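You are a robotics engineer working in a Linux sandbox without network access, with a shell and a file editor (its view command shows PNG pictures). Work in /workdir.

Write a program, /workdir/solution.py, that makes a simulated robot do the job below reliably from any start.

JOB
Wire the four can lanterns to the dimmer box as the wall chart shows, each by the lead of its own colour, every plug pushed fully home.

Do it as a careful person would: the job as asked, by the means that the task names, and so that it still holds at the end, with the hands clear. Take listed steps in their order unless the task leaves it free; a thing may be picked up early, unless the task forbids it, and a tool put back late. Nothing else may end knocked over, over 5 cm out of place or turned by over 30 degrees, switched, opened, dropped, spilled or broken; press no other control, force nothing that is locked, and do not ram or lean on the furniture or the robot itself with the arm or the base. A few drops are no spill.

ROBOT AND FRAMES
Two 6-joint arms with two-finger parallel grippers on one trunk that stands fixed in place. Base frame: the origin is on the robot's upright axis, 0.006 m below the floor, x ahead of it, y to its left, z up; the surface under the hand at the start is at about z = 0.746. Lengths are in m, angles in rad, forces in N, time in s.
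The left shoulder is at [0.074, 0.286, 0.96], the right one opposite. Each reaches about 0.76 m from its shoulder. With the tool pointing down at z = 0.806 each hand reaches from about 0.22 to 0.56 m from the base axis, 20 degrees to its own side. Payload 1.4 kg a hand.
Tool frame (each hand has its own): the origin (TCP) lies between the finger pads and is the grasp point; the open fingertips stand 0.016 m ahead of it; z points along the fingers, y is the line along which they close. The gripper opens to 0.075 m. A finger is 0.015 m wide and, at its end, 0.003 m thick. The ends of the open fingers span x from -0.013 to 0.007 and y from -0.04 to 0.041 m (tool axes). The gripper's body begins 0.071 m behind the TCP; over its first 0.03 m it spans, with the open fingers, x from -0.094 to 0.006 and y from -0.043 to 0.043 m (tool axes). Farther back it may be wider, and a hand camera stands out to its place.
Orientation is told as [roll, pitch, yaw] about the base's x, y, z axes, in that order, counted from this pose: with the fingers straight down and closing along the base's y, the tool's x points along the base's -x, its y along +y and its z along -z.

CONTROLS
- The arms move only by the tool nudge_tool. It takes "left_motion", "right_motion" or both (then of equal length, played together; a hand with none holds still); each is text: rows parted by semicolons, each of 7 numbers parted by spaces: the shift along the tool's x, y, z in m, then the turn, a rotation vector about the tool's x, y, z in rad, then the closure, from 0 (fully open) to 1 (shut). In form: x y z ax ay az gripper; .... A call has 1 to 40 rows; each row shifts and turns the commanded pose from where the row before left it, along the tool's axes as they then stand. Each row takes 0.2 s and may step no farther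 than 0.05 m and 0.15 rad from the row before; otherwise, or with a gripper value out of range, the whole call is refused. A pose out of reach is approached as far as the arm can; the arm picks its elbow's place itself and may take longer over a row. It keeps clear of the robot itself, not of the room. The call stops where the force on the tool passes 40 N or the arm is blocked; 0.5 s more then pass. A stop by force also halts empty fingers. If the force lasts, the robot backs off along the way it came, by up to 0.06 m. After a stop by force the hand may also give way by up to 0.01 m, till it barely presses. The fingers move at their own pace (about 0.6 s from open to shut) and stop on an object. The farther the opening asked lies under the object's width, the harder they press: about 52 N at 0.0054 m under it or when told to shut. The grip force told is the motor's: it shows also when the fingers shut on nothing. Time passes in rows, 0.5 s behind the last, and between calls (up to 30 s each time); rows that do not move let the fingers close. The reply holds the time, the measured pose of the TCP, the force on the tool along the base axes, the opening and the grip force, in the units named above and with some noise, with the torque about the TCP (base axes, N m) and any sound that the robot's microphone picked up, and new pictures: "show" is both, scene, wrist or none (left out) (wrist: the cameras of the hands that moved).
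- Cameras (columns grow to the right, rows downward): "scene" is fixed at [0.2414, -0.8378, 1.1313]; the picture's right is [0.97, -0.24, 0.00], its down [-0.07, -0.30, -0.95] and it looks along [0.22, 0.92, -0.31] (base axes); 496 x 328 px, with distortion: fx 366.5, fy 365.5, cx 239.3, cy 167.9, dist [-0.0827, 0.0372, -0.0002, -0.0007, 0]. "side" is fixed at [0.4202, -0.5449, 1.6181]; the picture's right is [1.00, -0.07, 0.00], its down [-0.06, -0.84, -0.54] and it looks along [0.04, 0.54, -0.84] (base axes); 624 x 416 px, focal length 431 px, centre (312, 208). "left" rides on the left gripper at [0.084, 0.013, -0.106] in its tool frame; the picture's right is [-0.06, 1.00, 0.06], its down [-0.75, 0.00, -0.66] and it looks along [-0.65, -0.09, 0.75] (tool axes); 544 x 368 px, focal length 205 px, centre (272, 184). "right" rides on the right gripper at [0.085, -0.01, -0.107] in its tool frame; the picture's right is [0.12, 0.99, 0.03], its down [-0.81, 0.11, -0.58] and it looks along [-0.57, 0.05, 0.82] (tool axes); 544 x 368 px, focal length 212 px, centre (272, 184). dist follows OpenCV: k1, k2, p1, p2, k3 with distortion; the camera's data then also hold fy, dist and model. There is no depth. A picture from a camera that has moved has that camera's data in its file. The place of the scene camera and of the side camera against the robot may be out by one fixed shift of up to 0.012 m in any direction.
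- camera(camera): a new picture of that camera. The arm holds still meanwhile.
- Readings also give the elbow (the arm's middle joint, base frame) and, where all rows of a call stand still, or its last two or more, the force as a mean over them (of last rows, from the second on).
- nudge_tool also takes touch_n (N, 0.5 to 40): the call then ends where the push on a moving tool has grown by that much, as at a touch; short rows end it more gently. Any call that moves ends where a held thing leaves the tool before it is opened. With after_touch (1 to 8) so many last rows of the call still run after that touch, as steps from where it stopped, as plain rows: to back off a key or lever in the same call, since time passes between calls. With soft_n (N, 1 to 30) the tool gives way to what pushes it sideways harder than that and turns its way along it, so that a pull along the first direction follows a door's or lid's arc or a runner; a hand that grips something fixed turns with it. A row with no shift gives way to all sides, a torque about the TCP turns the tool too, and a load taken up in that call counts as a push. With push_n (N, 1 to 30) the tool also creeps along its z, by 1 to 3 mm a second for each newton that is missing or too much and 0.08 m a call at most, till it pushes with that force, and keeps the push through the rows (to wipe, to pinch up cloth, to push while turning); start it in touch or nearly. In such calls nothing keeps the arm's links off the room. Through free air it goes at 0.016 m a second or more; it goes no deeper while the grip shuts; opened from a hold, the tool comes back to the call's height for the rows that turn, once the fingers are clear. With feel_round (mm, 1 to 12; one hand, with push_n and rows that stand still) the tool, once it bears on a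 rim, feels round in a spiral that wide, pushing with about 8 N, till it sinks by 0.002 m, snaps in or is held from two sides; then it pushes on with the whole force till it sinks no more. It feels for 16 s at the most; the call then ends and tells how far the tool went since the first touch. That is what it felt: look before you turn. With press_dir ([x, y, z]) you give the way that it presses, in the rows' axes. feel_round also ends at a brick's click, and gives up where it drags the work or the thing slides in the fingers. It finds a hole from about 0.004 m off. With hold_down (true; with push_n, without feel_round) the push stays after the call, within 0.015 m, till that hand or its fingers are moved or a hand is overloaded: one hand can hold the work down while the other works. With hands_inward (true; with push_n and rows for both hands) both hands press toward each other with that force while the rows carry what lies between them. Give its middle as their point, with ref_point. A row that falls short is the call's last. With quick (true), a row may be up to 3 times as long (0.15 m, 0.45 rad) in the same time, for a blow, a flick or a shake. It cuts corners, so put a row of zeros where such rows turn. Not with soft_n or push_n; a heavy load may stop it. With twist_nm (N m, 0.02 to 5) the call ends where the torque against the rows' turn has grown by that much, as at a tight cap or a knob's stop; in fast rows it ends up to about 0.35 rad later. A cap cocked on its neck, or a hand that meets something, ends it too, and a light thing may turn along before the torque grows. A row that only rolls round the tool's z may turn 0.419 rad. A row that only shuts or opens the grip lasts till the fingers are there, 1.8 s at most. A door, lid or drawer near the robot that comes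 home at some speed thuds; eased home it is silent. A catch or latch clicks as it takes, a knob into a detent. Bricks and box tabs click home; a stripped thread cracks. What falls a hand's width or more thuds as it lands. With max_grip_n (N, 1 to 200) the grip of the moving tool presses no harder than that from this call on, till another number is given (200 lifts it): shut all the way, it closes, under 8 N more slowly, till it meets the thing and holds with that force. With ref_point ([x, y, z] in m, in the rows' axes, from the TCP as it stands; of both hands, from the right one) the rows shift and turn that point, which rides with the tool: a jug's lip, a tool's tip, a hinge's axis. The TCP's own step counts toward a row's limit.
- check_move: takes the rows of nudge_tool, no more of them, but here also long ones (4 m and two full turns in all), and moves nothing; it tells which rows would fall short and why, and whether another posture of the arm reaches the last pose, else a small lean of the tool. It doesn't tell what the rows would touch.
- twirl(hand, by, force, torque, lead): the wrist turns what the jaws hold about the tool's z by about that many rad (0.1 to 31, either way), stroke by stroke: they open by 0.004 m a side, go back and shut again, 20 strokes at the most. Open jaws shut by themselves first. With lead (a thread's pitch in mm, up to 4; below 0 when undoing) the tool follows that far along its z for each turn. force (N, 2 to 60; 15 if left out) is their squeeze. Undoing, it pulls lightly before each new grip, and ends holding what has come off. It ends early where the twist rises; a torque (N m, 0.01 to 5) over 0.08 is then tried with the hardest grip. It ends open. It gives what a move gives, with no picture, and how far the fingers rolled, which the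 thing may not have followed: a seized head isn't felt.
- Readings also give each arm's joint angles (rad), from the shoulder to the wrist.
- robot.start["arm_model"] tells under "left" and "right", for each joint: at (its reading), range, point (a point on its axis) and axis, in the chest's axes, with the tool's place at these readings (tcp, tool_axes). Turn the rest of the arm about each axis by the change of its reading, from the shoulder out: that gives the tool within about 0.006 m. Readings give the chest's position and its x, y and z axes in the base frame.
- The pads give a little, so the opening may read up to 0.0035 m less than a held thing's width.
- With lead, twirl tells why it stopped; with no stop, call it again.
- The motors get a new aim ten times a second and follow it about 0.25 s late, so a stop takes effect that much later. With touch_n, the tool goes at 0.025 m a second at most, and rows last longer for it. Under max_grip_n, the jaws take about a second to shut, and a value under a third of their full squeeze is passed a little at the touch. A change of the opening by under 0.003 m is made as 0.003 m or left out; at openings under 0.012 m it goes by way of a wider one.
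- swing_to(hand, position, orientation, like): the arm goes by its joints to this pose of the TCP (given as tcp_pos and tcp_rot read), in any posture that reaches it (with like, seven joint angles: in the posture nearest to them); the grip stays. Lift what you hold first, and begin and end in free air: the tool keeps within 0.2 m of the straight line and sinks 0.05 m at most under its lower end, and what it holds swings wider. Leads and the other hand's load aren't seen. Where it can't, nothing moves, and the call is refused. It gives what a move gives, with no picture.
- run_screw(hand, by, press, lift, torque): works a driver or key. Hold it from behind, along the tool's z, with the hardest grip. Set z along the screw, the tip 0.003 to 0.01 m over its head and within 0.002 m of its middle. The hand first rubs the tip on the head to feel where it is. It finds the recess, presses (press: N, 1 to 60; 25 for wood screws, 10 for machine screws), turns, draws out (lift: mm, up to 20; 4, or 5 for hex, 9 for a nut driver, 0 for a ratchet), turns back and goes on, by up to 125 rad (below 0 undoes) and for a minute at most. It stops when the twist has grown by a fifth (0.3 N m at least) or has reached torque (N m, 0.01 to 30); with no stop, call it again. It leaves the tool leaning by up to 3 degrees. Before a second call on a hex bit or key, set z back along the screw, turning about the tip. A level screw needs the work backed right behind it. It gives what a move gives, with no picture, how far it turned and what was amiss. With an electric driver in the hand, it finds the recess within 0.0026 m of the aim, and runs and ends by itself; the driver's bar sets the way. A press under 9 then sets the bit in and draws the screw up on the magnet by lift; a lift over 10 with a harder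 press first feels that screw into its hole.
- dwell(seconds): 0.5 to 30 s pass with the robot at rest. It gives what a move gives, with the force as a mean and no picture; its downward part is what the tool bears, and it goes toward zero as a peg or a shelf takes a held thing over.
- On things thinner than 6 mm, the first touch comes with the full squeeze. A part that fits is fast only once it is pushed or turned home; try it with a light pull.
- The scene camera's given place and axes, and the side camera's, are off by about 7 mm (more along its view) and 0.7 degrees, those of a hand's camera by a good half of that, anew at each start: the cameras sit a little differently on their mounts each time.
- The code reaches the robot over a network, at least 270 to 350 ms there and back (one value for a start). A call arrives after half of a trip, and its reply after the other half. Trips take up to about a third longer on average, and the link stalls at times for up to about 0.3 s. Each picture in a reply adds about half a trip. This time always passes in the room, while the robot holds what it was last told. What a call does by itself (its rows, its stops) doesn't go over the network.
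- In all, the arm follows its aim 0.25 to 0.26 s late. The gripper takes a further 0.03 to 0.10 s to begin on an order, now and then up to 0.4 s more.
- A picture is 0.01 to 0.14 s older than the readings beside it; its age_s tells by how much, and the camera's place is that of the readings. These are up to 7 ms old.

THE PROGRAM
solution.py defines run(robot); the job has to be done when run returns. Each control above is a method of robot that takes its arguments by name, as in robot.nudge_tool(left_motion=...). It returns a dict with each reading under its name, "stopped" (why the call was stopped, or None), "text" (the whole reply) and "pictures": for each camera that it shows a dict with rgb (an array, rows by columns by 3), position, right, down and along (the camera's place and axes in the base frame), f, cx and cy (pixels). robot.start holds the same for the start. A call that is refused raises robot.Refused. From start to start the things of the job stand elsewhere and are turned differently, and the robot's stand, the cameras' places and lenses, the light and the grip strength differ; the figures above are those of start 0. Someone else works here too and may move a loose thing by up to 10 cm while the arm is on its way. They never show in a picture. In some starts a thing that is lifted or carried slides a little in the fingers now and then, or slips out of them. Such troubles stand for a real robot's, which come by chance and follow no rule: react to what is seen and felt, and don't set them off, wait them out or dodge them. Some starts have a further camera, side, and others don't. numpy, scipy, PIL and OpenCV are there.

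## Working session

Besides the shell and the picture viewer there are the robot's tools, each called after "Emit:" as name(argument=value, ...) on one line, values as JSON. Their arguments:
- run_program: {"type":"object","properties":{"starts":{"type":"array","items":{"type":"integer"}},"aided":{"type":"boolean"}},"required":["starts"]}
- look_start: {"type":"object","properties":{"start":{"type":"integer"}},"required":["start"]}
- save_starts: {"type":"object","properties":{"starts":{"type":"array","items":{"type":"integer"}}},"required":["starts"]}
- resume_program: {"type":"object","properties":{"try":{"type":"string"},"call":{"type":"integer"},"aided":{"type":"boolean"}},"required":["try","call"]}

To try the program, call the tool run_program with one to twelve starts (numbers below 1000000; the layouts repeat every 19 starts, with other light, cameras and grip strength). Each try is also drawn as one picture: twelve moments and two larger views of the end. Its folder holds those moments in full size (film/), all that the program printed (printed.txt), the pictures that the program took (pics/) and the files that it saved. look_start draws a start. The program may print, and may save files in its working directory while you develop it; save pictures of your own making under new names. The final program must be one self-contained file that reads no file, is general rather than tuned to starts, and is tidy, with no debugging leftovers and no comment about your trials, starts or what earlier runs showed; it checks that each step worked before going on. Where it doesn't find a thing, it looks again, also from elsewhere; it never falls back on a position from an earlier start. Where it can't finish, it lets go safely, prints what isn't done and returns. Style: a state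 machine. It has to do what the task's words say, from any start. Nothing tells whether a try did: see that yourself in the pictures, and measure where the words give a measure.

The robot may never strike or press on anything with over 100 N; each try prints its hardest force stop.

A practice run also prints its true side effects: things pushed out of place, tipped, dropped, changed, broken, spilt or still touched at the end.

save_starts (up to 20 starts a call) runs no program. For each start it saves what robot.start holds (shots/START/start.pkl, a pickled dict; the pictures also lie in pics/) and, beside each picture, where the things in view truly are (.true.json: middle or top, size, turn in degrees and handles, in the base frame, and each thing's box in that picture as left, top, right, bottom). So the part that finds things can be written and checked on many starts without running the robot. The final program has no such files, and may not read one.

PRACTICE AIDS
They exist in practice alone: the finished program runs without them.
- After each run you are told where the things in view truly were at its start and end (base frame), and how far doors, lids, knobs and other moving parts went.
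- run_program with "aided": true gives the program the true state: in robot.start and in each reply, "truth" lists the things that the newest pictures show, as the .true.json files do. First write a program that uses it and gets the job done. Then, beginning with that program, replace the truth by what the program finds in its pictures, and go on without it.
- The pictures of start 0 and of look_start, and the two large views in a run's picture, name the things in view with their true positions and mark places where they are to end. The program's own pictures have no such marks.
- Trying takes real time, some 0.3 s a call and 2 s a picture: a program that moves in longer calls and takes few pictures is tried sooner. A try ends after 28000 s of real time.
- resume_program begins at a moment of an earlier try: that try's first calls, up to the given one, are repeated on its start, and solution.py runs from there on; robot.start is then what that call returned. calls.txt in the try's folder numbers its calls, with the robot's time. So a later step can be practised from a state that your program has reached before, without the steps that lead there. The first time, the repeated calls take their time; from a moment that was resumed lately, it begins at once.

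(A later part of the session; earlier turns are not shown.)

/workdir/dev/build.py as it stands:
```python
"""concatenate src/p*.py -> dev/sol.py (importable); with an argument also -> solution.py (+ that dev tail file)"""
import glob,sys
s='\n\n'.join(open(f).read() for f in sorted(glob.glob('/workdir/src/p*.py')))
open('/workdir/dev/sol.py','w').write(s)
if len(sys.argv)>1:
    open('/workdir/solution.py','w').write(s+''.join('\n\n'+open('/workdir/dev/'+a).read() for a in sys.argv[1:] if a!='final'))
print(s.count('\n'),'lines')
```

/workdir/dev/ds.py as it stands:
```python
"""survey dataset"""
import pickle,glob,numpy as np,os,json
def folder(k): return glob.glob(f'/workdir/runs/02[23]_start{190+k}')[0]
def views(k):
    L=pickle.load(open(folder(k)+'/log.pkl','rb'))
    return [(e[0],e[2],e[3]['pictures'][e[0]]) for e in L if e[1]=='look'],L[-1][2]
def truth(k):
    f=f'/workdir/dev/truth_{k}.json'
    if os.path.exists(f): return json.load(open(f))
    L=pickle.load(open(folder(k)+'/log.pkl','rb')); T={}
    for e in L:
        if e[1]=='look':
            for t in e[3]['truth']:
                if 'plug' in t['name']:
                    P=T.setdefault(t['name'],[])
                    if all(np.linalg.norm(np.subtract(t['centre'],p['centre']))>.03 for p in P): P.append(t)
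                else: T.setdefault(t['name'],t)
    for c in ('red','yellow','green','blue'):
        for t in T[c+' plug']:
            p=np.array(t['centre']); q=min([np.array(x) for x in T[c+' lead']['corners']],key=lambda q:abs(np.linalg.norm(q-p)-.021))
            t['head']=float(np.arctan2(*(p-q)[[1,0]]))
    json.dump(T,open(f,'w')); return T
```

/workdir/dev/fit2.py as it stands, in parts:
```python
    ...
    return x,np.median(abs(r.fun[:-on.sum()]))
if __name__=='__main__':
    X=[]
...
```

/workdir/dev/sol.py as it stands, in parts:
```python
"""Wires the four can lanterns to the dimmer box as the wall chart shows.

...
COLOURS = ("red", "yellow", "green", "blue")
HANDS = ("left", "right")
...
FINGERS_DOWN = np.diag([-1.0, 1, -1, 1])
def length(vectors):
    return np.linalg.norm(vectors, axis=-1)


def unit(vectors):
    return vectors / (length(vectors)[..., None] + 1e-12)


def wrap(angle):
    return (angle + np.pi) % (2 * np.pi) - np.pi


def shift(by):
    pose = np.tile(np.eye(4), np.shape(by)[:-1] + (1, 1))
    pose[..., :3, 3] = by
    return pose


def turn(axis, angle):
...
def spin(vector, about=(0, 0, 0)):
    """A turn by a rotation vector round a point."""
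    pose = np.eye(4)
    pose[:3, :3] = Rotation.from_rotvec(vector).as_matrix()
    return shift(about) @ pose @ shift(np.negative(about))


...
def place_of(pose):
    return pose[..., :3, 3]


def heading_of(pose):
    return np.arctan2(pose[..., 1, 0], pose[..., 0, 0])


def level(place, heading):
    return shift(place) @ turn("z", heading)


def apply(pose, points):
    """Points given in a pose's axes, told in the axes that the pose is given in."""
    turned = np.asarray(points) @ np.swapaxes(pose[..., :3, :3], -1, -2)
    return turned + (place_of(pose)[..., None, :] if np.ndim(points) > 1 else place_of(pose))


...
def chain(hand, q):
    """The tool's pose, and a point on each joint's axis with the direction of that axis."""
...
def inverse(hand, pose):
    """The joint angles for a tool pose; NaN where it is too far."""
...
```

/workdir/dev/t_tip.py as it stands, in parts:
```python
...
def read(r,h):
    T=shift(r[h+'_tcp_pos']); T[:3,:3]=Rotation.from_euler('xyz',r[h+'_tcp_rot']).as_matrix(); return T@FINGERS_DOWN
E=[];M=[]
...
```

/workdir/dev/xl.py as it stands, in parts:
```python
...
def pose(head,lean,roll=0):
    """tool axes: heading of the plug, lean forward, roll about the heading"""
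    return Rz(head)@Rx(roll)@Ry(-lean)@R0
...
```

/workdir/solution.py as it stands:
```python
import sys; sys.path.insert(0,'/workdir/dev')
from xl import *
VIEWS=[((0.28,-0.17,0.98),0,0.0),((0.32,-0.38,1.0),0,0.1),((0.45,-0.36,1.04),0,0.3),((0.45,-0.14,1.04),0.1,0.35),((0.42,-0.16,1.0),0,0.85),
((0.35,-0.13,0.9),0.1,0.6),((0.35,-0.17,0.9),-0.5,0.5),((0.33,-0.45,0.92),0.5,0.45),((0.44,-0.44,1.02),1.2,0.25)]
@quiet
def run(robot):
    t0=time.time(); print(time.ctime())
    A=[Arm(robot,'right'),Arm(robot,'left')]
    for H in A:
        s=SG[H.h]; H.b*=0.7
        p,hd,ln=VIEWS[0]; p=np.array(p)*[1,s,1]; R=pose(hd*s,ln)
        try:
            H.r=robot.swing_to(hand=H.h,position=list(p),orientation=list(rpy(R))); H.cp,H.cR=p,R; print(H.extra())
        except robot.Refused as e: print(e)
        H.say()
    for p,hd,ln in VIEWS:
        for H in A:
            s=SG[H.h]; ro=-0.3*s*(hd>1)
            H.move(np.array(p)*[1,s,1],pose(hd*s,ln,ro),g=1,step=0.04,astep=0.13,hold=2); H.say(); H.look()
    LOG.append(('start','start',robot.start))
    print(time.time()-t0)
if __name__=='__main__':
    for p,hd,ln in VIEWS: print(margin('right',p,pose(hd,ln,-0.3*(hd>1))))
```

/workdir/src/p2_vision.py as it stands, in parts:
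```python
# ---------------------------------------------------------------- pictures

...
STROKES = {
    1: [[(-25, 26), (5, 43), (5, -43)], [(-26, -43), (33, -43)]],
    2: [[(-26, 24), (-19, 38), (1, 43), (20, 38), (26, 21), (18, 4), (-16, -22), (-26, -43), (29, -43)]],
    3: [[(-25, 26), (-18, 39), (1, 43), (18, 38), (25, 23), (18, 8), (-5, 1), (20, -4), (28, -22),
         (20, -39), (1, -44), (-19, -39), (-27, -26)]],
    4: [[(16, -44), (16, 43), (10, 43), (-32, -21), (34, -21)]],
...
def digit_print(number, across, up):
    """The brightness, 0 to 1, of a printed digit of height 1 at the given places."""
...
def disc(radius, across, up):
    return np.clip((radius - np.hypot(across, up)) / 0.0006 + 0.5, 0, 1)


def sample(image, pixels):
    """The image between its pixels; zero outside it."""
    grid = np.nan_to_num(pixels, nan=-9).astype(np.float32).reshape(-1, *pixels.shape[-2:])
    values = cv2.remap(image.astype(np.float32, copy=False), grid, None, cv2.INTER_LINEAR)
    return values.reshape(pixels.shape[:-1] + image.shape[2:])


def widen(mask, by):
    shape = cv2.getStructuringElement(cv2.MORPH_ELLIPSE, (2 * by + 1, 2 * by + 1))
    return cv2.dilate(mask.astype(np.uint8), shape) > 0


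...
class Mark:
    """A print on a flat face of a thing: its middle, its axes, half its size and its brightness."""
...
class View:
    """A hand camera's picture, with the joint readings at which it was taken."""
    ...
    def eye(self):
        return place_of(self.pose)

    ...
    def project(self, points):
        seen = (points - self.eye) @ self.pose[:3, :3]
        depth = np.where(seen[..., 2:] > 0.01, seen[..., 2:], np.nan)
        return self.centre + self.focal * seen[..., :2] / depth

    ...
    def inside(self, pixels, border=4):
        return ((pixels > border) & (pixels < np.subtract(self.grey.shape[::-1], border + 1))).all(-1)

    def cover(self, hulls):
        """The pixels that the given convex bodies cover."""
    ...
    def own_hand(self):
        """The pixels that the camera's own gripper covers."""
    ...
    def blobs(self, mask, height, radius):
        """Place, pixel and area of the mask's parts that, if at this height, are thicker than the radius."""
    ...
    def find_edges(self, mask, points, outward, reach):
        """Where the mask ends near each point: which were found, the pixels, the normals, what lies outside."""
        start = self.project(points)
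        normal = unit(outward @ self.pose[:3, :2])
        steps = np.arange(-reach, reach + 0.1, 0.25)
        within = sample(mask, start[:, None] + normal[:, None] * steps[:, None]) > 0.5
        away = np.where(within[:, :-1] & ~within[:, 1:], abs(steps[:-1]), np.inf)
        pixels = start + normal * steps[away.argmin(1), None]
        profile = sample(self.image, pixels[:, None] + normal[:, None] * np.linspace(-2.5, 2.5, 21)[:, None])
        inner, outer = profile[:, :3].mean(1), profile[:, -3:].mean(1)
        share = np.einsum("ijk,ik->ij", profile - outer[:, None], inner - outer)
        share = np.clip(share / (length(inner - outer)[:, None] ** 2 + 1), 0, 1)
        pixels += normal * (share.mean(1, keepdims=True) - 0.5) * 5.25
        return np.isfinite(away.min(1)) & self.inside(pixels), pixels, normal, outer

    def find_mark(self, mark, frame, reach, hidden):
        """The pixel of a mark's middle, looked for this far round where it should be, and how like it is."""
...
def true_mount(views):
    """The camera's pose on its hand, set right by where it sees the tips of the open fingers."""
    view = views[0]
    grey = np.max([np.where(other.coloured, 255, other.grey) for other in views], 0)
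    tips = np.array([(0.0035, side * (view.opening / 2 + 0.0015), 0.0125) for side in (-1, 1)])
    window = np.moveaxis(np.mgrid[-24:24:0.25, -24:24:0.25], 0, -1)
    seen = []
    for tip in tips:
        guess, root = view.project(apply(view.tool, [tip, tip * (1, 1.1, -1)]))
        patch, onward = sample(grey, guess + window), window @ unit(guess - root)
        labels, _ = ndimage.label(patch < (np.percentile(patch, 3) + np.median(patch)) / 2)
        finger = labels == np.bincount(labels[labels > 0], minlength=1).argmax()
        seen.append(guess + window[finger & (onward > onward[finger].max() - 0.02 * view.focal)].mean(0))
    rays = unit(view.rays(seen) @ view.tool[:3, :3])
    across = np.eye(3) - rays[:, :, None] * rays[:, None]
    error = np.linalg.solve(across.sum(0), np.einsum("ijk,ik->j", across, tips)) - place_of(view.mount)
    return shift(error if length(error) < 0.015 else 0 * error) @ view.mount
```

```bash
cd /workdir && sed -i 's/(0.0035, side \* (view.opening \/ 2 + 0.0015), 0.0125)/(0.004, side * (view.opening \/ 2 + 0.0015), 0.0137)/' src/p2_vision.py && cat > src/p3_things.py <<'EOF'
# ---------------------------------------------------------------- the things on the table


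@dataclass
class Sighting:
    """Points of a thing, each seen to lie on the line through a pixel across a normal."""
    view: View
    thing: object
    points: np.ndarray
    pixels: np.ndarray
    normals: np.ndarray
    noise: float

    @classmethod
    def of_point(cls, view, thing, point, pixel, noise):
        return cls(view, thing, np.array([point] * 2), np.array([pixel] * 2), np.eye(2), noise)


def block_edges(half):
    """Points along the edges of a block, and for each the normals of the two faces that meet there."""
    points, normals = [], []
    for k, i, j in itertools.product(range(3), (-1, 1), (-1, 1)):
        along, first, second = np.roll(np.eye(3), -k, 0) * [[1], [i], [j]]
        for part in (-0.7, -0.25, 0.25, 0.7):
            points.append((along * part + first + second) * half)
            normals.append((first, second))
    return np.array(points), np.array(normals)


class Thing:
    """A rigid thing. Its x is the way that a plug is pushed in, its z is up; sizes are those at scale 1."""

    SOLIDS = ()  # upright prisms: half depth, half width, radius added all round, bottom, top
    REST = 0.0  # the height of its origin over the table
    GIVE = (0.0007, 0.008)  # how far its height and its tilt may differ from lying flat

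    def __init__(self, colour, pose, scale):
        self.colour, self.pose, self.scale = colour, pose, scale

    def at(self, pose):
        return type(self)(self.colour, pose, self.scale)

    @property
    def place(self):
        return place_of(self.pose)

    @property
    def heading(self):
        return heading_of(self.pose)

    @property
    def frame(self):
        return self.pose @ np.diag([self.scale] * 3 + [1])

    def hulls(self):
        round_about = np.exp(1j * (np.arange(16) + 0.5) * np.pi / 8)
        return [apply(self.frame, [(np.sign(a.real) * dx + r * a.real, np.sign(a.imag) * dy + r * a.imag, z)
                                   for a in round_about for z in (bottom, top)])
                for dx, dy, r, bottom, top in self.SOLIDS]

    def distance(self, points):
        local = apply(np.linalg.inv(self.frame), points)
        x, y, z = abs(local[..., 0]), abs(local[..., 1]), local[..., 2]
        least = np.inf
        for dx, dy, r, _, top in self.SOLIDS:
            least = np.minimum(least, corner_distance(corner_distance(x - dx, y - dy) - r, z - top))
        return least * self.scale

    def mark_sightings(self, view, marks, reach, hidden):
        found = [(mark, *view.find_mark(mark, self.frame, reach, hidden)) for mark in marks]
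        return [Sighting.of_point(view, self, mark.middle, pixel, 0.3)
                for mark, pixel, likeness in found if likeness > 0.72]

    def edge_sightings(self, view, points, outward, reach, hidden):
        world = apply(self.frame, points)
        if not view.inside(view.project(world)).any():
            return []
        mask = cv2.morphologyEx(view.masks[self.colour].astype(np.uint8), cv2.MORPH_CLOSE, np.ones((3, 3)))
        span = np.clip(reach * view.focal / view.depth(world).mean(), 3, 30)
        found, pixels, normals = view.find_edges(mask, world, outward @ self.pose[:3, :3].T, span)
        found &= sample(hidden, pixels + 2 * normals) < 0.5
        return [Sighting(view, self, points[found], pixels[found], normals[found], 0.6)] if found.any() else []


def corner_distance(a, b):
    """The signed distance from a corner, given those from its two faces."""
    return np.where((a > 0) & (b > 0), np.sqrt(a * a + b * b), np.maximum(a, b))


class Lantern(Thing):
    RADIUS, HEIGHT, PAINT = 0.0306, 0.167, (0.0632, 0.1637)
    SOLIDS = ((0.041, 0.041, 0, 0, 0.061), (0, 0, 0.0315, 0.061, HEIGHT))
    RING = Mark(np.array([-0.041, 0, 0.0385]), -Y, Z, 0.016,
                lambda u, v: 0.5 + 0.5 * (disc(0.0118, u, v) - disc(0.0063, u, v) - disc(0.003, u, v)))

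    def socket(self, _=None):
        return self.pose @ shift(self.RING.middle * self.scale)

    def sightings(self, view, reach, hidden):
        x, y, _ = apply(np.linalg.inv(self.frame), view.eye)
        edge = np.arccos(min(0.99, self.RADIUS / np.hypot(x, y)))
        low, high = self.PAINT
        spots = [(side * edge, z, 0) for side in (-1, 1) for z in np.linspace(low + 0.01, high - 0.01, 7)]
        spots += [(a * edge, z, up) for z, up in ((low, -1), (high, 1)) for a in np.linspace(-0.6, 0.6, 5)]
        angle, height, up = np.array(spots).T[..., None]
        radial = np.cos(angle + np.arctan2(y, x)) * X + np.sin(angle + np.arctan2(y, x)) * Y
        points, outward = radial * self.RADIUS + height * Z, np.where(up, up * Z, radial)
        return (self.edge_sightings(view, points, outward, reach, hidden)
                + self.mark_sightings(view, [self.RING], reach, hidden | widen(view.coloured, 1)))


class Box(Thing):
    HEIGHT, PITCH = 0.077, 0.03655
    SOLIDS = ((0.048, 0.082, 0, 0, HEIGHT),)
    GIVE = (0.0015, 0.02)

    def marks(self, number):
        """An outlet's hole, the digit over it and the digit on the top."""
        y = (2.5 - number) * self.PITCH
        return [Mark(np.array([-0.048, y, 0.0383]), -Y, Z, 0.008, lambda u, v: 1 - disc(0.003, u, v)),
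                Mark(np.array([-0.048, y, 0.0614]), -Y, Z, 0.012,
                     lambda u, v: digit_print(number, u / 0.0196, v / 0.0196)),
                Mark(np.array([-0.0289, y, self.HEIGHT]), -Y, X, 0.0155,
                     lambda u, v: digit_print(number, u / 0.0238, v / 0.0238))]

    def socket(self, number):
        return self.pose @ shift(self.marks(number)[0].middle * self.scale)

    def sightings(self, view, reach, hidden):
        marks = [mark for number in STROKES for mark in self.marks(number)]
        return self.mark_sightings(view, marks, reach, hidden | widen(view.coloured, 1))


class Plug(Thing):
    HALF, ROUNDING = np.array([0.0128, 0.0059, 0.0059]), 0.0012
    TIP, TAIL, PIN = 0.0228, 0.0228, 0.009
    SOLIDS = ((TAIL, 0.006, 0, -0.006, 0.006),)
    REST = 0.006
    GIVE = (0.0008, 0.05)

    def sightings(self, view, reach, hidden):
        points, normals = block_edges(self.HALF - self.ROUNDING)
        facing = np.einsum("ijk,ik->ij", normals, apply(np.linalg.inv(self.frame), view.eye) - points)
        outward = unit(np.einsum("ij,ijk->ik", abs(facing[:, ::-1]), normals))
        outline = facing.prod(1) < 0
        return self.edge_sightings(view, (points + outward * self.ROUNDING)[outline], outward[outline], reach, hidden)
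EOF
python3 - <<'EOF'
import re
s=open('/workdir/src/p2_vision.py').read()
s=s.replace('"""Where the mask ends near each point: which were found, the pixels, the normals, what lies outside."""','"""Where the mask ends near each point: which were found, their pixels and the edge\'s normals."""')
s=s.replace("pixels, normal, outer\n","pixels, normal\n")
s=s.replace("        normal = unit(outward @ self.pose[:3, :2])\n","        sight = unit(points - self.eye)\n        normal = unit(np.cross(sight, np.cross(outward, sight)) @ self.pose[:3, :2])\n")
open('/workdir/src/p2_vision.py','w').write(s)
EOF
cat > src/p4_scene.py <<'EOF'
# ---------------------------------------------------------------- the scene, as the pictures tell it


class Plan:
    """A grid over the table top, seen from above."""

    LOW, HIGH = np.array([0.1, -0.62]), np.array([0.78, 0.62])

    def __init__(self, cell):
        self.cell = cell
        self.spots = np.moveaxis(np.mgrid[self.LOW[0]:self.HIGH[0]:cell, self.LOW[1]:self.HIGH[1]:cell, 0:1], 0, -1)[:, :, 0]

    def read(self, grid, points):
        return sample(grid, ((points[..., :2] - self.LOW) / self.cell)[..., ::-1])

    def blend(self, views, images, hiddens, height):
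        """The images laid on a level plane, each counting the more the nearer and steeper it looks."""
        spots, total, weights = (self.spots + height * Z).astype(np.float32), 0, 1e-6
        for view, image, hidden in zip(views, images, hiddens):
            pixels = view.project(spots)
            weight = sample(~hidden, pixels) * (0.1 * max(view.eye[2] - height, 0) / length(spots - view.eye) ** 3) ** 1.5
            total, weights = total + sample(image, pixels) * weight[..., None], weights + weight[..., None]
        return total / weights


class Scene:
    """Where everything is, and how each arm's readings differ from the truth."""

    def __init__(self, table):
        self.table, self.scale, self.wall = table, 1.0, Plan.HIGH[0]
        self.offsets = {hand: np.zeros(6) for hand in HANDS}
        self.skews = {hand: np.zeros(3) for hand in HANDS}
        self.mounts, self.lanterns, self.box, self.plugs = {}, {}, None, []
        self.plan, self.leads = Plan(0.001), {}

    @property
    def standing(self):
        return [*self.lanterns.values(), *([self.box] if self.box else [])]

    def set_camera(self, view):
        view.mount = spin(self.skews[view.hand], 0.014 * Z) @ self.mounts[view.hand]
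        view.tool, view.pivots, view.axes = chain(view.hand, view.joints + self.offsets[view.hand] + view.play)
        view.pose = view.tool @ view.mount
        return view

    def hidden(self, view, thing=None):
        """The pixels in which the thing, or else the table, is covered by the hand or by what stands."""
        far = length((thing.place - view.eye)[:2]) if thing and not isinstance(thing, Plug) else np.inf
        nearer = [other for other in self.standing if other.colour != getattr(thing, "colour", None) or far == np.inf]
        hulls = [hull for other in nearer if length((other.place - view.eye)[:2]) < far for hull in other.hulls()]
        return widen(view.own_hand(), 3) | widen(view.cover(hulls), 1)

    def adjust(self, sightings, calibrate=False, play=0.004, rounds=4):
        """Fits the things, and if asked the arms, the table and the scale too, to the sightings."""
        views, things = [list(dict.fromkeys(part)) for part in zip(*[(s.view, s.thing) for s in sightings])]
        blocks, size = {}, 0
        for key, count in [(key, 6) for key in views + things] + [(hand, 9) for hand in HANDS] + [("room", 2)]:
            blocks[key], size = slice(size, size + count), size + count
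        free = size if calibrate else size - 20
        for _ in range(rounds):
            rows, errors = [], []

            def expect(key, error, noise):
                rows.append(np.zeros((len(error), size)))
                rows[-1][:, blocks[key]] = np.diag(1 / np.broadcast_to(noise, len(error)))
                errors.append(np.divide(error, noise))

            for s in sightings:
                world = apply(s.thing.frame, s.points)
                error = np.nan_to_num(((s.pixels - s.view.project(world)) * s.normals).sum(1))
                depth, across = s.view.depth(world)[:, None], s.normals @ s.view.pose[:3, :2].T
                aside = (across * (world - s.view.eye)).sum(1, keepdims=True)
                pull = s.view.focal / depth * (across - aside / depth * s.view.pose[:3, 2])
                joints = -np.einsum("ijk,ik->ij", np.cross(s.view.axes, world[:, None] - s.view.pivots), pull)
                skew = -np.cross(world - apply(s.view.tool, 0.014 * Z), pull) @ s.view.tool[:3, :3]
                row = np.zeros((len(error), size))
                row[:, blocks[s.thing]] = np.hstack([pull, np.cross(world - s.thing.place, pull)])
                row[:, blocks[s.view]] = joints
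                row[:, blocks[s.view.hand]] = np.hstack([joints, skew])
                row[:, -1] = (pull * (world - s.thing.place)).sum(1)
                weight = 1 / np.hypot(s.noise, error / 2)
                rows.append(row * weight[:, None])
                errors.append(error * weight)
            for thing in things:
                sink, tilt = thing.GIVE
                upright = np.cross(thing.pose[:3, 2], Z)
                expect(thing, [0, 0, self.table + thing.REST - thing.place[2], *upright], [0.02, 0.02, sink, tilt, tilt, 0.2])
                rows[-1][2, -2] = -1 / sink
            for view in views:
                expect(view, -view.play, play)
            for hand in HANDS:
                expect(hand, -np.r_[self.offsets[hand], self.skews[hand]], np.repeat([0.015, 0.035, 0.006], 3))
            expect("room", [0, 1 - self.scale], [0.01, 0.03])

            step = np.zeros(size)
            matrix = np.vstack(rows)[:, :free]
            step[:free] = np.linalg.solve(matrix.T @ matrix, matrix.T @ np.concatenate(errors))
            self.table, self.scale = self.table + step[-2], self.scale + step[-1]
            for hand in HANDS:
                self.offsets[hand] += step[blocks[hand]][:6]
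                self.skews[hand] += step[blocks[hand]][6:]
            for thing in things:
                move = step[blocks[thing]]
                thing.pose, thing.scale = shift(move[:3]) @ spin(move[3:], thing.place) @ thing.pose, self.scale
            for view in views:
                view.play += step[blocks[view]]
                self.set_camera(view)

    def refine(self, views, things, reaches, **options):
        """Looks for the things' edges and marks ever more narrowly, fits them, and tells what was seen."""
        for reach in reaches:
            sightings = [s for view in views for thing in things
                         for s in thing.sightings(view, reach, self.hidden(view, thing))]
            if not sightings:
                break
            self.adjust(sightings, **options)
        return sightings

    def spot_lantern(self, colour, views):
        """Puts the lantern where the most views show a can of its colour, and gives these sightings."""
        middle = np.mean(Lantern.PAINT) * Z
        spots = [(view, place - 0.024 * unit((view.eye - place) * (1, 1, 0)), pixel, area) for view in views
                 for place, pixel, area in view.blobs(view.masks[colour], self.table + middle[2], 0.012)
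                 if 0.0016 < area < 0.01 and (Plan.LOW < place[:2]).all() and (place[:2] < Plan.HIGH).all()]
        if not spots:
            return []
        groups = [[other for other in spots if length(other[1] - spot[1]) < 0.07] for spot in spots]
        group = max(groups, key=lambda some: sum(spot[3] for spot in some))
        place = np.average([spot[1] for spot in group], 0, [spot[3] ** 3 for spot in group]) - middle
        lantern = self.lanterns[colour] = Lantern(colour, shift(place), self.scale)
        return [Sighting.of_point(view, lantern, middle + 0.024 * unit((view.eye - place) * (1, 1, 0)), pixel, 2.5)
                for view, _, pixel, _ in group]

    def face_lantern(self, lantern, views):
        """Turns the lantern's model till its base's edges and its socket's ring agree with the views."""
        headings = np.radians(np.arange(-180, 180, 2.0))
        frames = level(lantern.place, headings) @ np.diag([self.scale] * 3 + [1])
        points, normals = block_edges(np.array([0.04, 0.04, 0.0285]))
        edges = apply(frames, points + 0.0315 * Z)
        alongs = np.cross(normals[:, 0], normals[:, 1]) @ frames[:, :3, :3].transpose(0, 2, 1)
        circle = np.array([(0, np.cos(a), np.sin(a)) for a in np.arange(12) * np.pi / 6])
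        rings = apply(frames, Lantern.RING.middle + np.vstack([circle * r for r in (0.002, 0.009, 0.0165)]))
        ring_score, edge_score, edge_count = 0.02 * np.cos(headings), np.zeros(180), np.full(180, 10.0)
        for view in views:
            clear = ~(self.hidden(view, lantern) | widen(view.coloured, 2) | view.cover(lantern.hulls()[1:]))
            light = np.log(view.grey + 10)
            pixels = view.project(rings)
            hole, ring, face = sample(light, pixels).reshape(-1, 3, 12).transpose(1, 0, 2)
            contrast = np.minimum(np.percentile(ring - face, 30, axis=1), 2 * (ring - hole).mean(1))
            facing = -(unit(view.eye - rings[:, 0]) * frames[:, :3, 0]).sum(1)
            ring_score += (sample(clear, pixels).mean(1) > 0.85) * (facing - 0.25).clip(0) * (contrast - 0.08).clip(-0.08)
            pixels = view.project(edges)
            across = unit(view.project(edges + alongs * 0.001) - pixels)[..., ::-1] * (1.5, -1.5)
            eyes = apply(np.linalg.inv(frames), view.eye)[:, None] - points - 0.0315 * Z
            seen = (np.einsum("jkl,ijl->ijk", normals, eyes).max(2) > 0) & (sample(clear, pixels) > 0.9) & view.inside(pixels)
            edge_score += (seen * abs(sample(light, pixels + across) - sample(light, pixels - across)).clip(0, 0.3)).sum(1)
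            edge_count += seen.sum(1)
        edge_score /= edge_count
        lantern.pose = level(lantern.place, headings[np.argmax(ring_score + edge_score / (edge_score.max() + 1e-6))])

    def spot_box(self, views):
        """Finds the box by the row of digits on its top."""
        plan = Plan(0.002)
        ink = [1 - view.grey / (ndimage.grey_closing(view.grey, 9) + 1) for view in views]
        hiddens = [widen(view.own_hand() | view.coloured, 3) for view in views]
        picture = plan.blend(views, [np.dstack([one, one]) for one in ink], hiddens, self.table + Box.HEIGHT * self.scale)
        picture = picture[..., 0].astype(np.float32)
        spots, best = (plan.spots[:81, :81] - plan.spots[40, 40]) / self.scale, 0.5
        shade = np.prod([digit_print(n, ((2.5 - n) * Box.PITCH - spots[..., 1]) / 0.0238, spots[..., 0] / 0.0238)
                         for n in STROKES], 0)
        strip = (abs(spots[..., 0]) < 0.02) & (abs(spots[..., 1]) < 0.075)
        print_ = ndimage.gaussian_filter(1 - shade, 0.8)
        print_ = unit(((print_ - print_[strip].mean()) * strip).ravel()).reshape(strip.shape)
        for heading in np.radians(np.arange(-180, 180, 3)):
            pixels = (apply(turn("z", -heading), spots * self.scale) / plan.cell + 40)[..., 1::-1]
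            turned, flat = sample(print_, pixels), sample(strip, pixels)
            match, mean, power = (cv2.filter2D(image, -1, kernel) for image, kernel in
                                  ((picture, turned), (picture, flat), (picture ** 2, flat)))
            likeness = match / np.sqrt((power - mean ** 2 / flat.sum()).clip(0) + 0.5)
            if likeness.max() > best:
                best, place = likeness.max(), plan.spots.reshape(-1, 3)[likeness.argmax()] + self.table * Z
                self.box = Box("box", level(place, heading) @ shift(0.0289 * self.scale * X), self.scale)
        return best

    def spot_plugs(self, views):
        """Maps the leads and finds the plugs that lie on the table."""
        images = [np.dstack([view.masks[colour] for colour in COLOURS]) for view in views]
        hiddens = [self.hidden(view) | widen(view.cover(one.hulls()[1] for one in self.lanterns.values()), 4) for view in views]
        maps = self.plan.blend(views, images, hiddens, self.table + 0.005)
        inner = [(x, y, 0) for x in np.linspace(-0.01, 0.01, 5) for y in (-0.0035, 0, 0.0035)]
        outer = [(x, y, 0) for x in np.linspace(-0.022, 0.014, 7) for y in (-0.011, 0.011)]
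        tail = np.outer(np.linspace(-0.018, -0.03, 5), X)
        tries = level(np.array(list(itertools.product(*[np.arange(-3, 4) * 0.0015] * 2, [0])))[:, None],
                      np.radians(np.arange(0, 360, 6))).reshape(-1, 4, 4)
        self.plugs = []
        for colour, grid in zip(COLOURS, np.moveaxis(maps, 2, 0)):
            self.leads[colour] = grid = np.ascontiguousarray(grid, np.float32)
            mass, found = cv2.GaussianBlur(grid, (0, 0), 6), []
            for place in self.plan.spots[(mass > 0.42) & (mass == ndimage.maximum_filter(mass, 25))]:
                poses = shift(place + (self.table + Plug.REST) * Z) @ tries
                body, beside, behind, ahead = (self.plan.read(grid, apply(poses, part)).mean(1)
                                               for part in (inner, outer, tail, -tail))
                scores = body - 0.6 * beside + 0.3 * (behind - ahead)
                found.append((scores.max(), Plug(colour, poses[scores.argmax()], self.scale)))
            found.sort(key=lambda one: -one[0])
            self.scores = getattr(self, "scores", []) + [[round(float(s), 2) for s, _ in found]]
            self.plugs += [plug for score, plug in found[:2] if score > 0.7]

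    def survey(self, views):
        """Calibrates the arms and finds everything from scratch. Tells whether all that stands was found."""
        for view in views:
            self.set_camera(view)
        for _ in range(2):
            sightings = [self.spot_lantern(colour, views) for colour in COLOURS]
            if not all(sightings):
                return False
            self.adjust(sum(sightings, []), calibrate=True, rounds=8)
        self.refine(views, self.lanterns.values(), (0.012, 0.006), calibrate=True)
        self.likeness = self.spot_box(views)
        if not self.box:
            return False
        for lantern in self.lanterns.values():
            self.face_lantern(lantern, views)
        self.refine(views, self.standing, (0.006,), calibrate=True)
        self.spot_plugs(views)
        self.last = self.refine(views, self.standing + self.plugs, (0.006, 0.004), calibrate=True)
        return True
EOF
python3 dev/build.py; cd dev; cat > t_survey.py <<'EOF'
import os; os.environ['OMP_NUM_THREADS']='1'; os.environ['OPENBLAS_NUM_THREADS']='1'
from sol import *
import ds,sys,time,pickle
np.set_printoptions(precision=1,suppress=True,linewidth=200)
def read(r,h):
    T=shift(r[h+'_tcp_pos']); T[:3,:3]=Rotation.from_euler('xyz',r[h+'_tcp_rot']).as_matrix(); return T@FINGERS_DOWN
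def mk(h,r,c): return View(c,h,inverse(h,read(r,h)),r[h+'_width'])
def load(k,use=(0,1,2,3,4,5,7)):
    V,st=ds.views(k); S=Scene(0.741)
    for h in HANDS: S.mounts[h]=true_mount([mk(h,st,st['pictures'][h])])
    return S,[mk(*v) for i,v in enumerate(V) if i//2 in use]
def report(k,S):
    T=ds.truth(k); E=[];A=[];P=[];B=[]
    for t in S.standing:
        n='dimmer box' if t is S.box else t.colour+' can lantern'
        if n in T: E.append(t.place[:2]-T[n]['centre'][:2]); A.append(np.degrees(wrap(t.heading-np.radians(T[n]['yaw']+90))))
    for p in S.plugs:
        t=min(T[p.colour+' plug'],key=lambda t:length(p.place-t['centre'])); P.append(length((p.place-t['centre'])[:2]-np.mean(E,0))); B.append(np.degrees(wrap(p.heading-t['head'])))
    return f"{k} tab {1000*(S.table-T['blue can lantern']['foot_top_z'][0]):.1f} s {S.scale/(T['blue can lantern']['size'][2]/.167):.3f} shift {np.mean(E,0)*1000} dev {length(E-np.mean(E,0)).max()*1000:.1f} yaw {np.array(A)} plugs {len(P)} {max(P)*1000:.1f} {max(np.abs(B)):.0f}"
def one(k):
    S,views=load(k); t=time.time(); ok=S.survey(views)
    if not ok: return f'{k} failed'
    o=report(k,S)+f' box {S.likeness:.2f} plug {min(s[1] if len(s)>1 else 0 for s in S.scores)} false {max([s[2] for s in S.scores if len(s)>2]+[0])} t {time.time()-t:.0f}'
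    S.last=None; S.plan=None; S.leads={c:np.uint8(g*255) for c,g in S.leads.items()}; pickle.dump(S,open(f'scene_{k}.pkl','wb')); return o
if __name__=='__main__':
    from multiprocessing import Pool
    cv2.setNumThreads(1)
    for o in Pool(2).imap(one,[int(a) for a in sys.argv[1:]] or range(19)): print(o,flush=True)
EOF
time python3 t_survey.py 2>&1 | tail -25
```

```text
730 lines
0 tab 1.8 s 0.989 shift [-0.3 13. ] dev 9.1 yaw [1.2 1.8 2.7 0.6 1.2] plugs 8 10.8 4 box 0.91 plug 1.02 false 0 t 12
1 tab 0.7 s 1.002 shift [-5.3 -0.6] dev 0.9 yaw [ 0.5 -0.5  0.  -0.8 -0.4] plugs 8 1.5 3 box 0.90 plug 1.15 false 0 t 12
2 tab 0.7 s 0.998 shift [-11.   12.1] dev 8.5 yaw [1.2 1.8 3.  1.1 0.9] plugs 8 10.6 2 box 0.90 plug 0.95 false 0 t 12
3 tab 3.3 s 0.981 shift [-8.   3.9] dev 3.8 yaw [ 0.3  0.4  1.3 -0.2  0.6] plugs 8 4.5 3 box 0.88 plug 1.07 false 0 t 11
4 tab 0.3 s 0.995 shift [7.9 7.5] dev 5.0 yaw [1.3 1.2 1.2 1.4 0.9] plugs 8 6.4 5 box 0.90 plug 1.14 false 0 t 12
5 tab -3.9 s 1.000 shift [ 5.7 27.6] dev 12.3 yaw [2.8 1.8 2.2 2.9 3.2] plugs 8 18.0 5 box 0.91 plug 1.02 false 0 t 12
6 tab -0.7 s 0.992 shift [1.1 1.1] dev 3.1 yaw [-0.9  0.3  1.3 -0.8 -0.2] plugs 6 3.7 2 box 0.91 plug 0 false 0 t 12
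7 tab 1.8 s 1.000 shift [-6.6 -0.4] dev 1.2 yaw [ 1.7 -0.9 -0.3  0.6 -0.6] plugs 8 2.0 4 box 0.90 plug 0.8 false 0 t 11
8 tab 0.6 s 0.991 shift [  1.1 -15.4] dev 9.9 yaw [-2.7 -3.5 -1.9 -0.5 -1.8] plugs 8 9.9 3 box 0.89 plug 1.07 false 0 t 11
9 tab 4.1 s 0.986 shift [-4.5  4.2] dev 3.9 yaw [ 0.2 -0.3  0.7  1.1  0.3] plugs 8 5.5 2 box 0.89 plug 1.01 false 0 t 12
10 tab -1.6 s 0.994 shift [20.9  5.6] dev 3.1 yaw [ 1.8 -0.2  0.4  0.3] plugs 8 3.9 4 box 0.91 plug 1.08 false 0 t 12
11 tab 0.6 s 0.998 shift [-8.4 13. ] dev 8.8 yaw [0.9 0.7 1.4 3.1 1.2] plugs 8 12.1 4 box 0.89 plug 1.1 false 0 t 12
12 tab -0.5 s 1.008 shift [ -2.5 -22.1] dev 7.9 yaw [-2.6 -2.4 -1.  -0.8 -2.4] plugs 8 15.0 4 box 0.91 plug 1.11 false 0 t 12
13 tab 2.9 s 0.986 shift [-5.8  1.7] dev 2.9 yaw [ 0.8  0.3  1.  -0.3 -0.4] plugs 8 4.2 3 box 0.90 plug 0.94 false 0 t 12
14 tab 2.1 s 0.994 shift [-3.9  7. ] dev 5.7 yaw [ 1.1  0.1  0.6 -0.1  0.8] plugs 8 8.7 3 box 0.89 plug 1.15 false 0 t 11
15 tab 1.6 s 0.992 shift [-14.9  -5.8] dev 3.5 yaw [-1.2 -1.6 -0.4 -1.  -0.4] plugs 8 5.8 2 box 0.91 plug 1.17 false 0 t 11
16 tab -0.6 s 1.003 shift [  0.4 -11.6] dev 8.2 yaw [-2.9 -2.  -1.3 -1.5 -1.3] plugs 8 11.3 5 box 0.92 plug 1.04 false 0 t 12
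17 tab 4.1 s 0.989 shift [  8.6 -11.2] dev 7.8 yaw [-2.  -0.9 -1.8 -2.7 -1.3] plugs 8 9.5 4 box 0.86 plug 0.82 false 0 t 11
18 tab -1.3 s 0.987 shift [ 0.2 -7.3] dev 2.5 yaw [-0.8 -1.5 -1.8 -1.3 -0.8] plugs 7 6.4 3 box 0.89 plug 0 false 0 t 12
real	1m59.008s
user	3m35.295s
sys	0m3.233s
```

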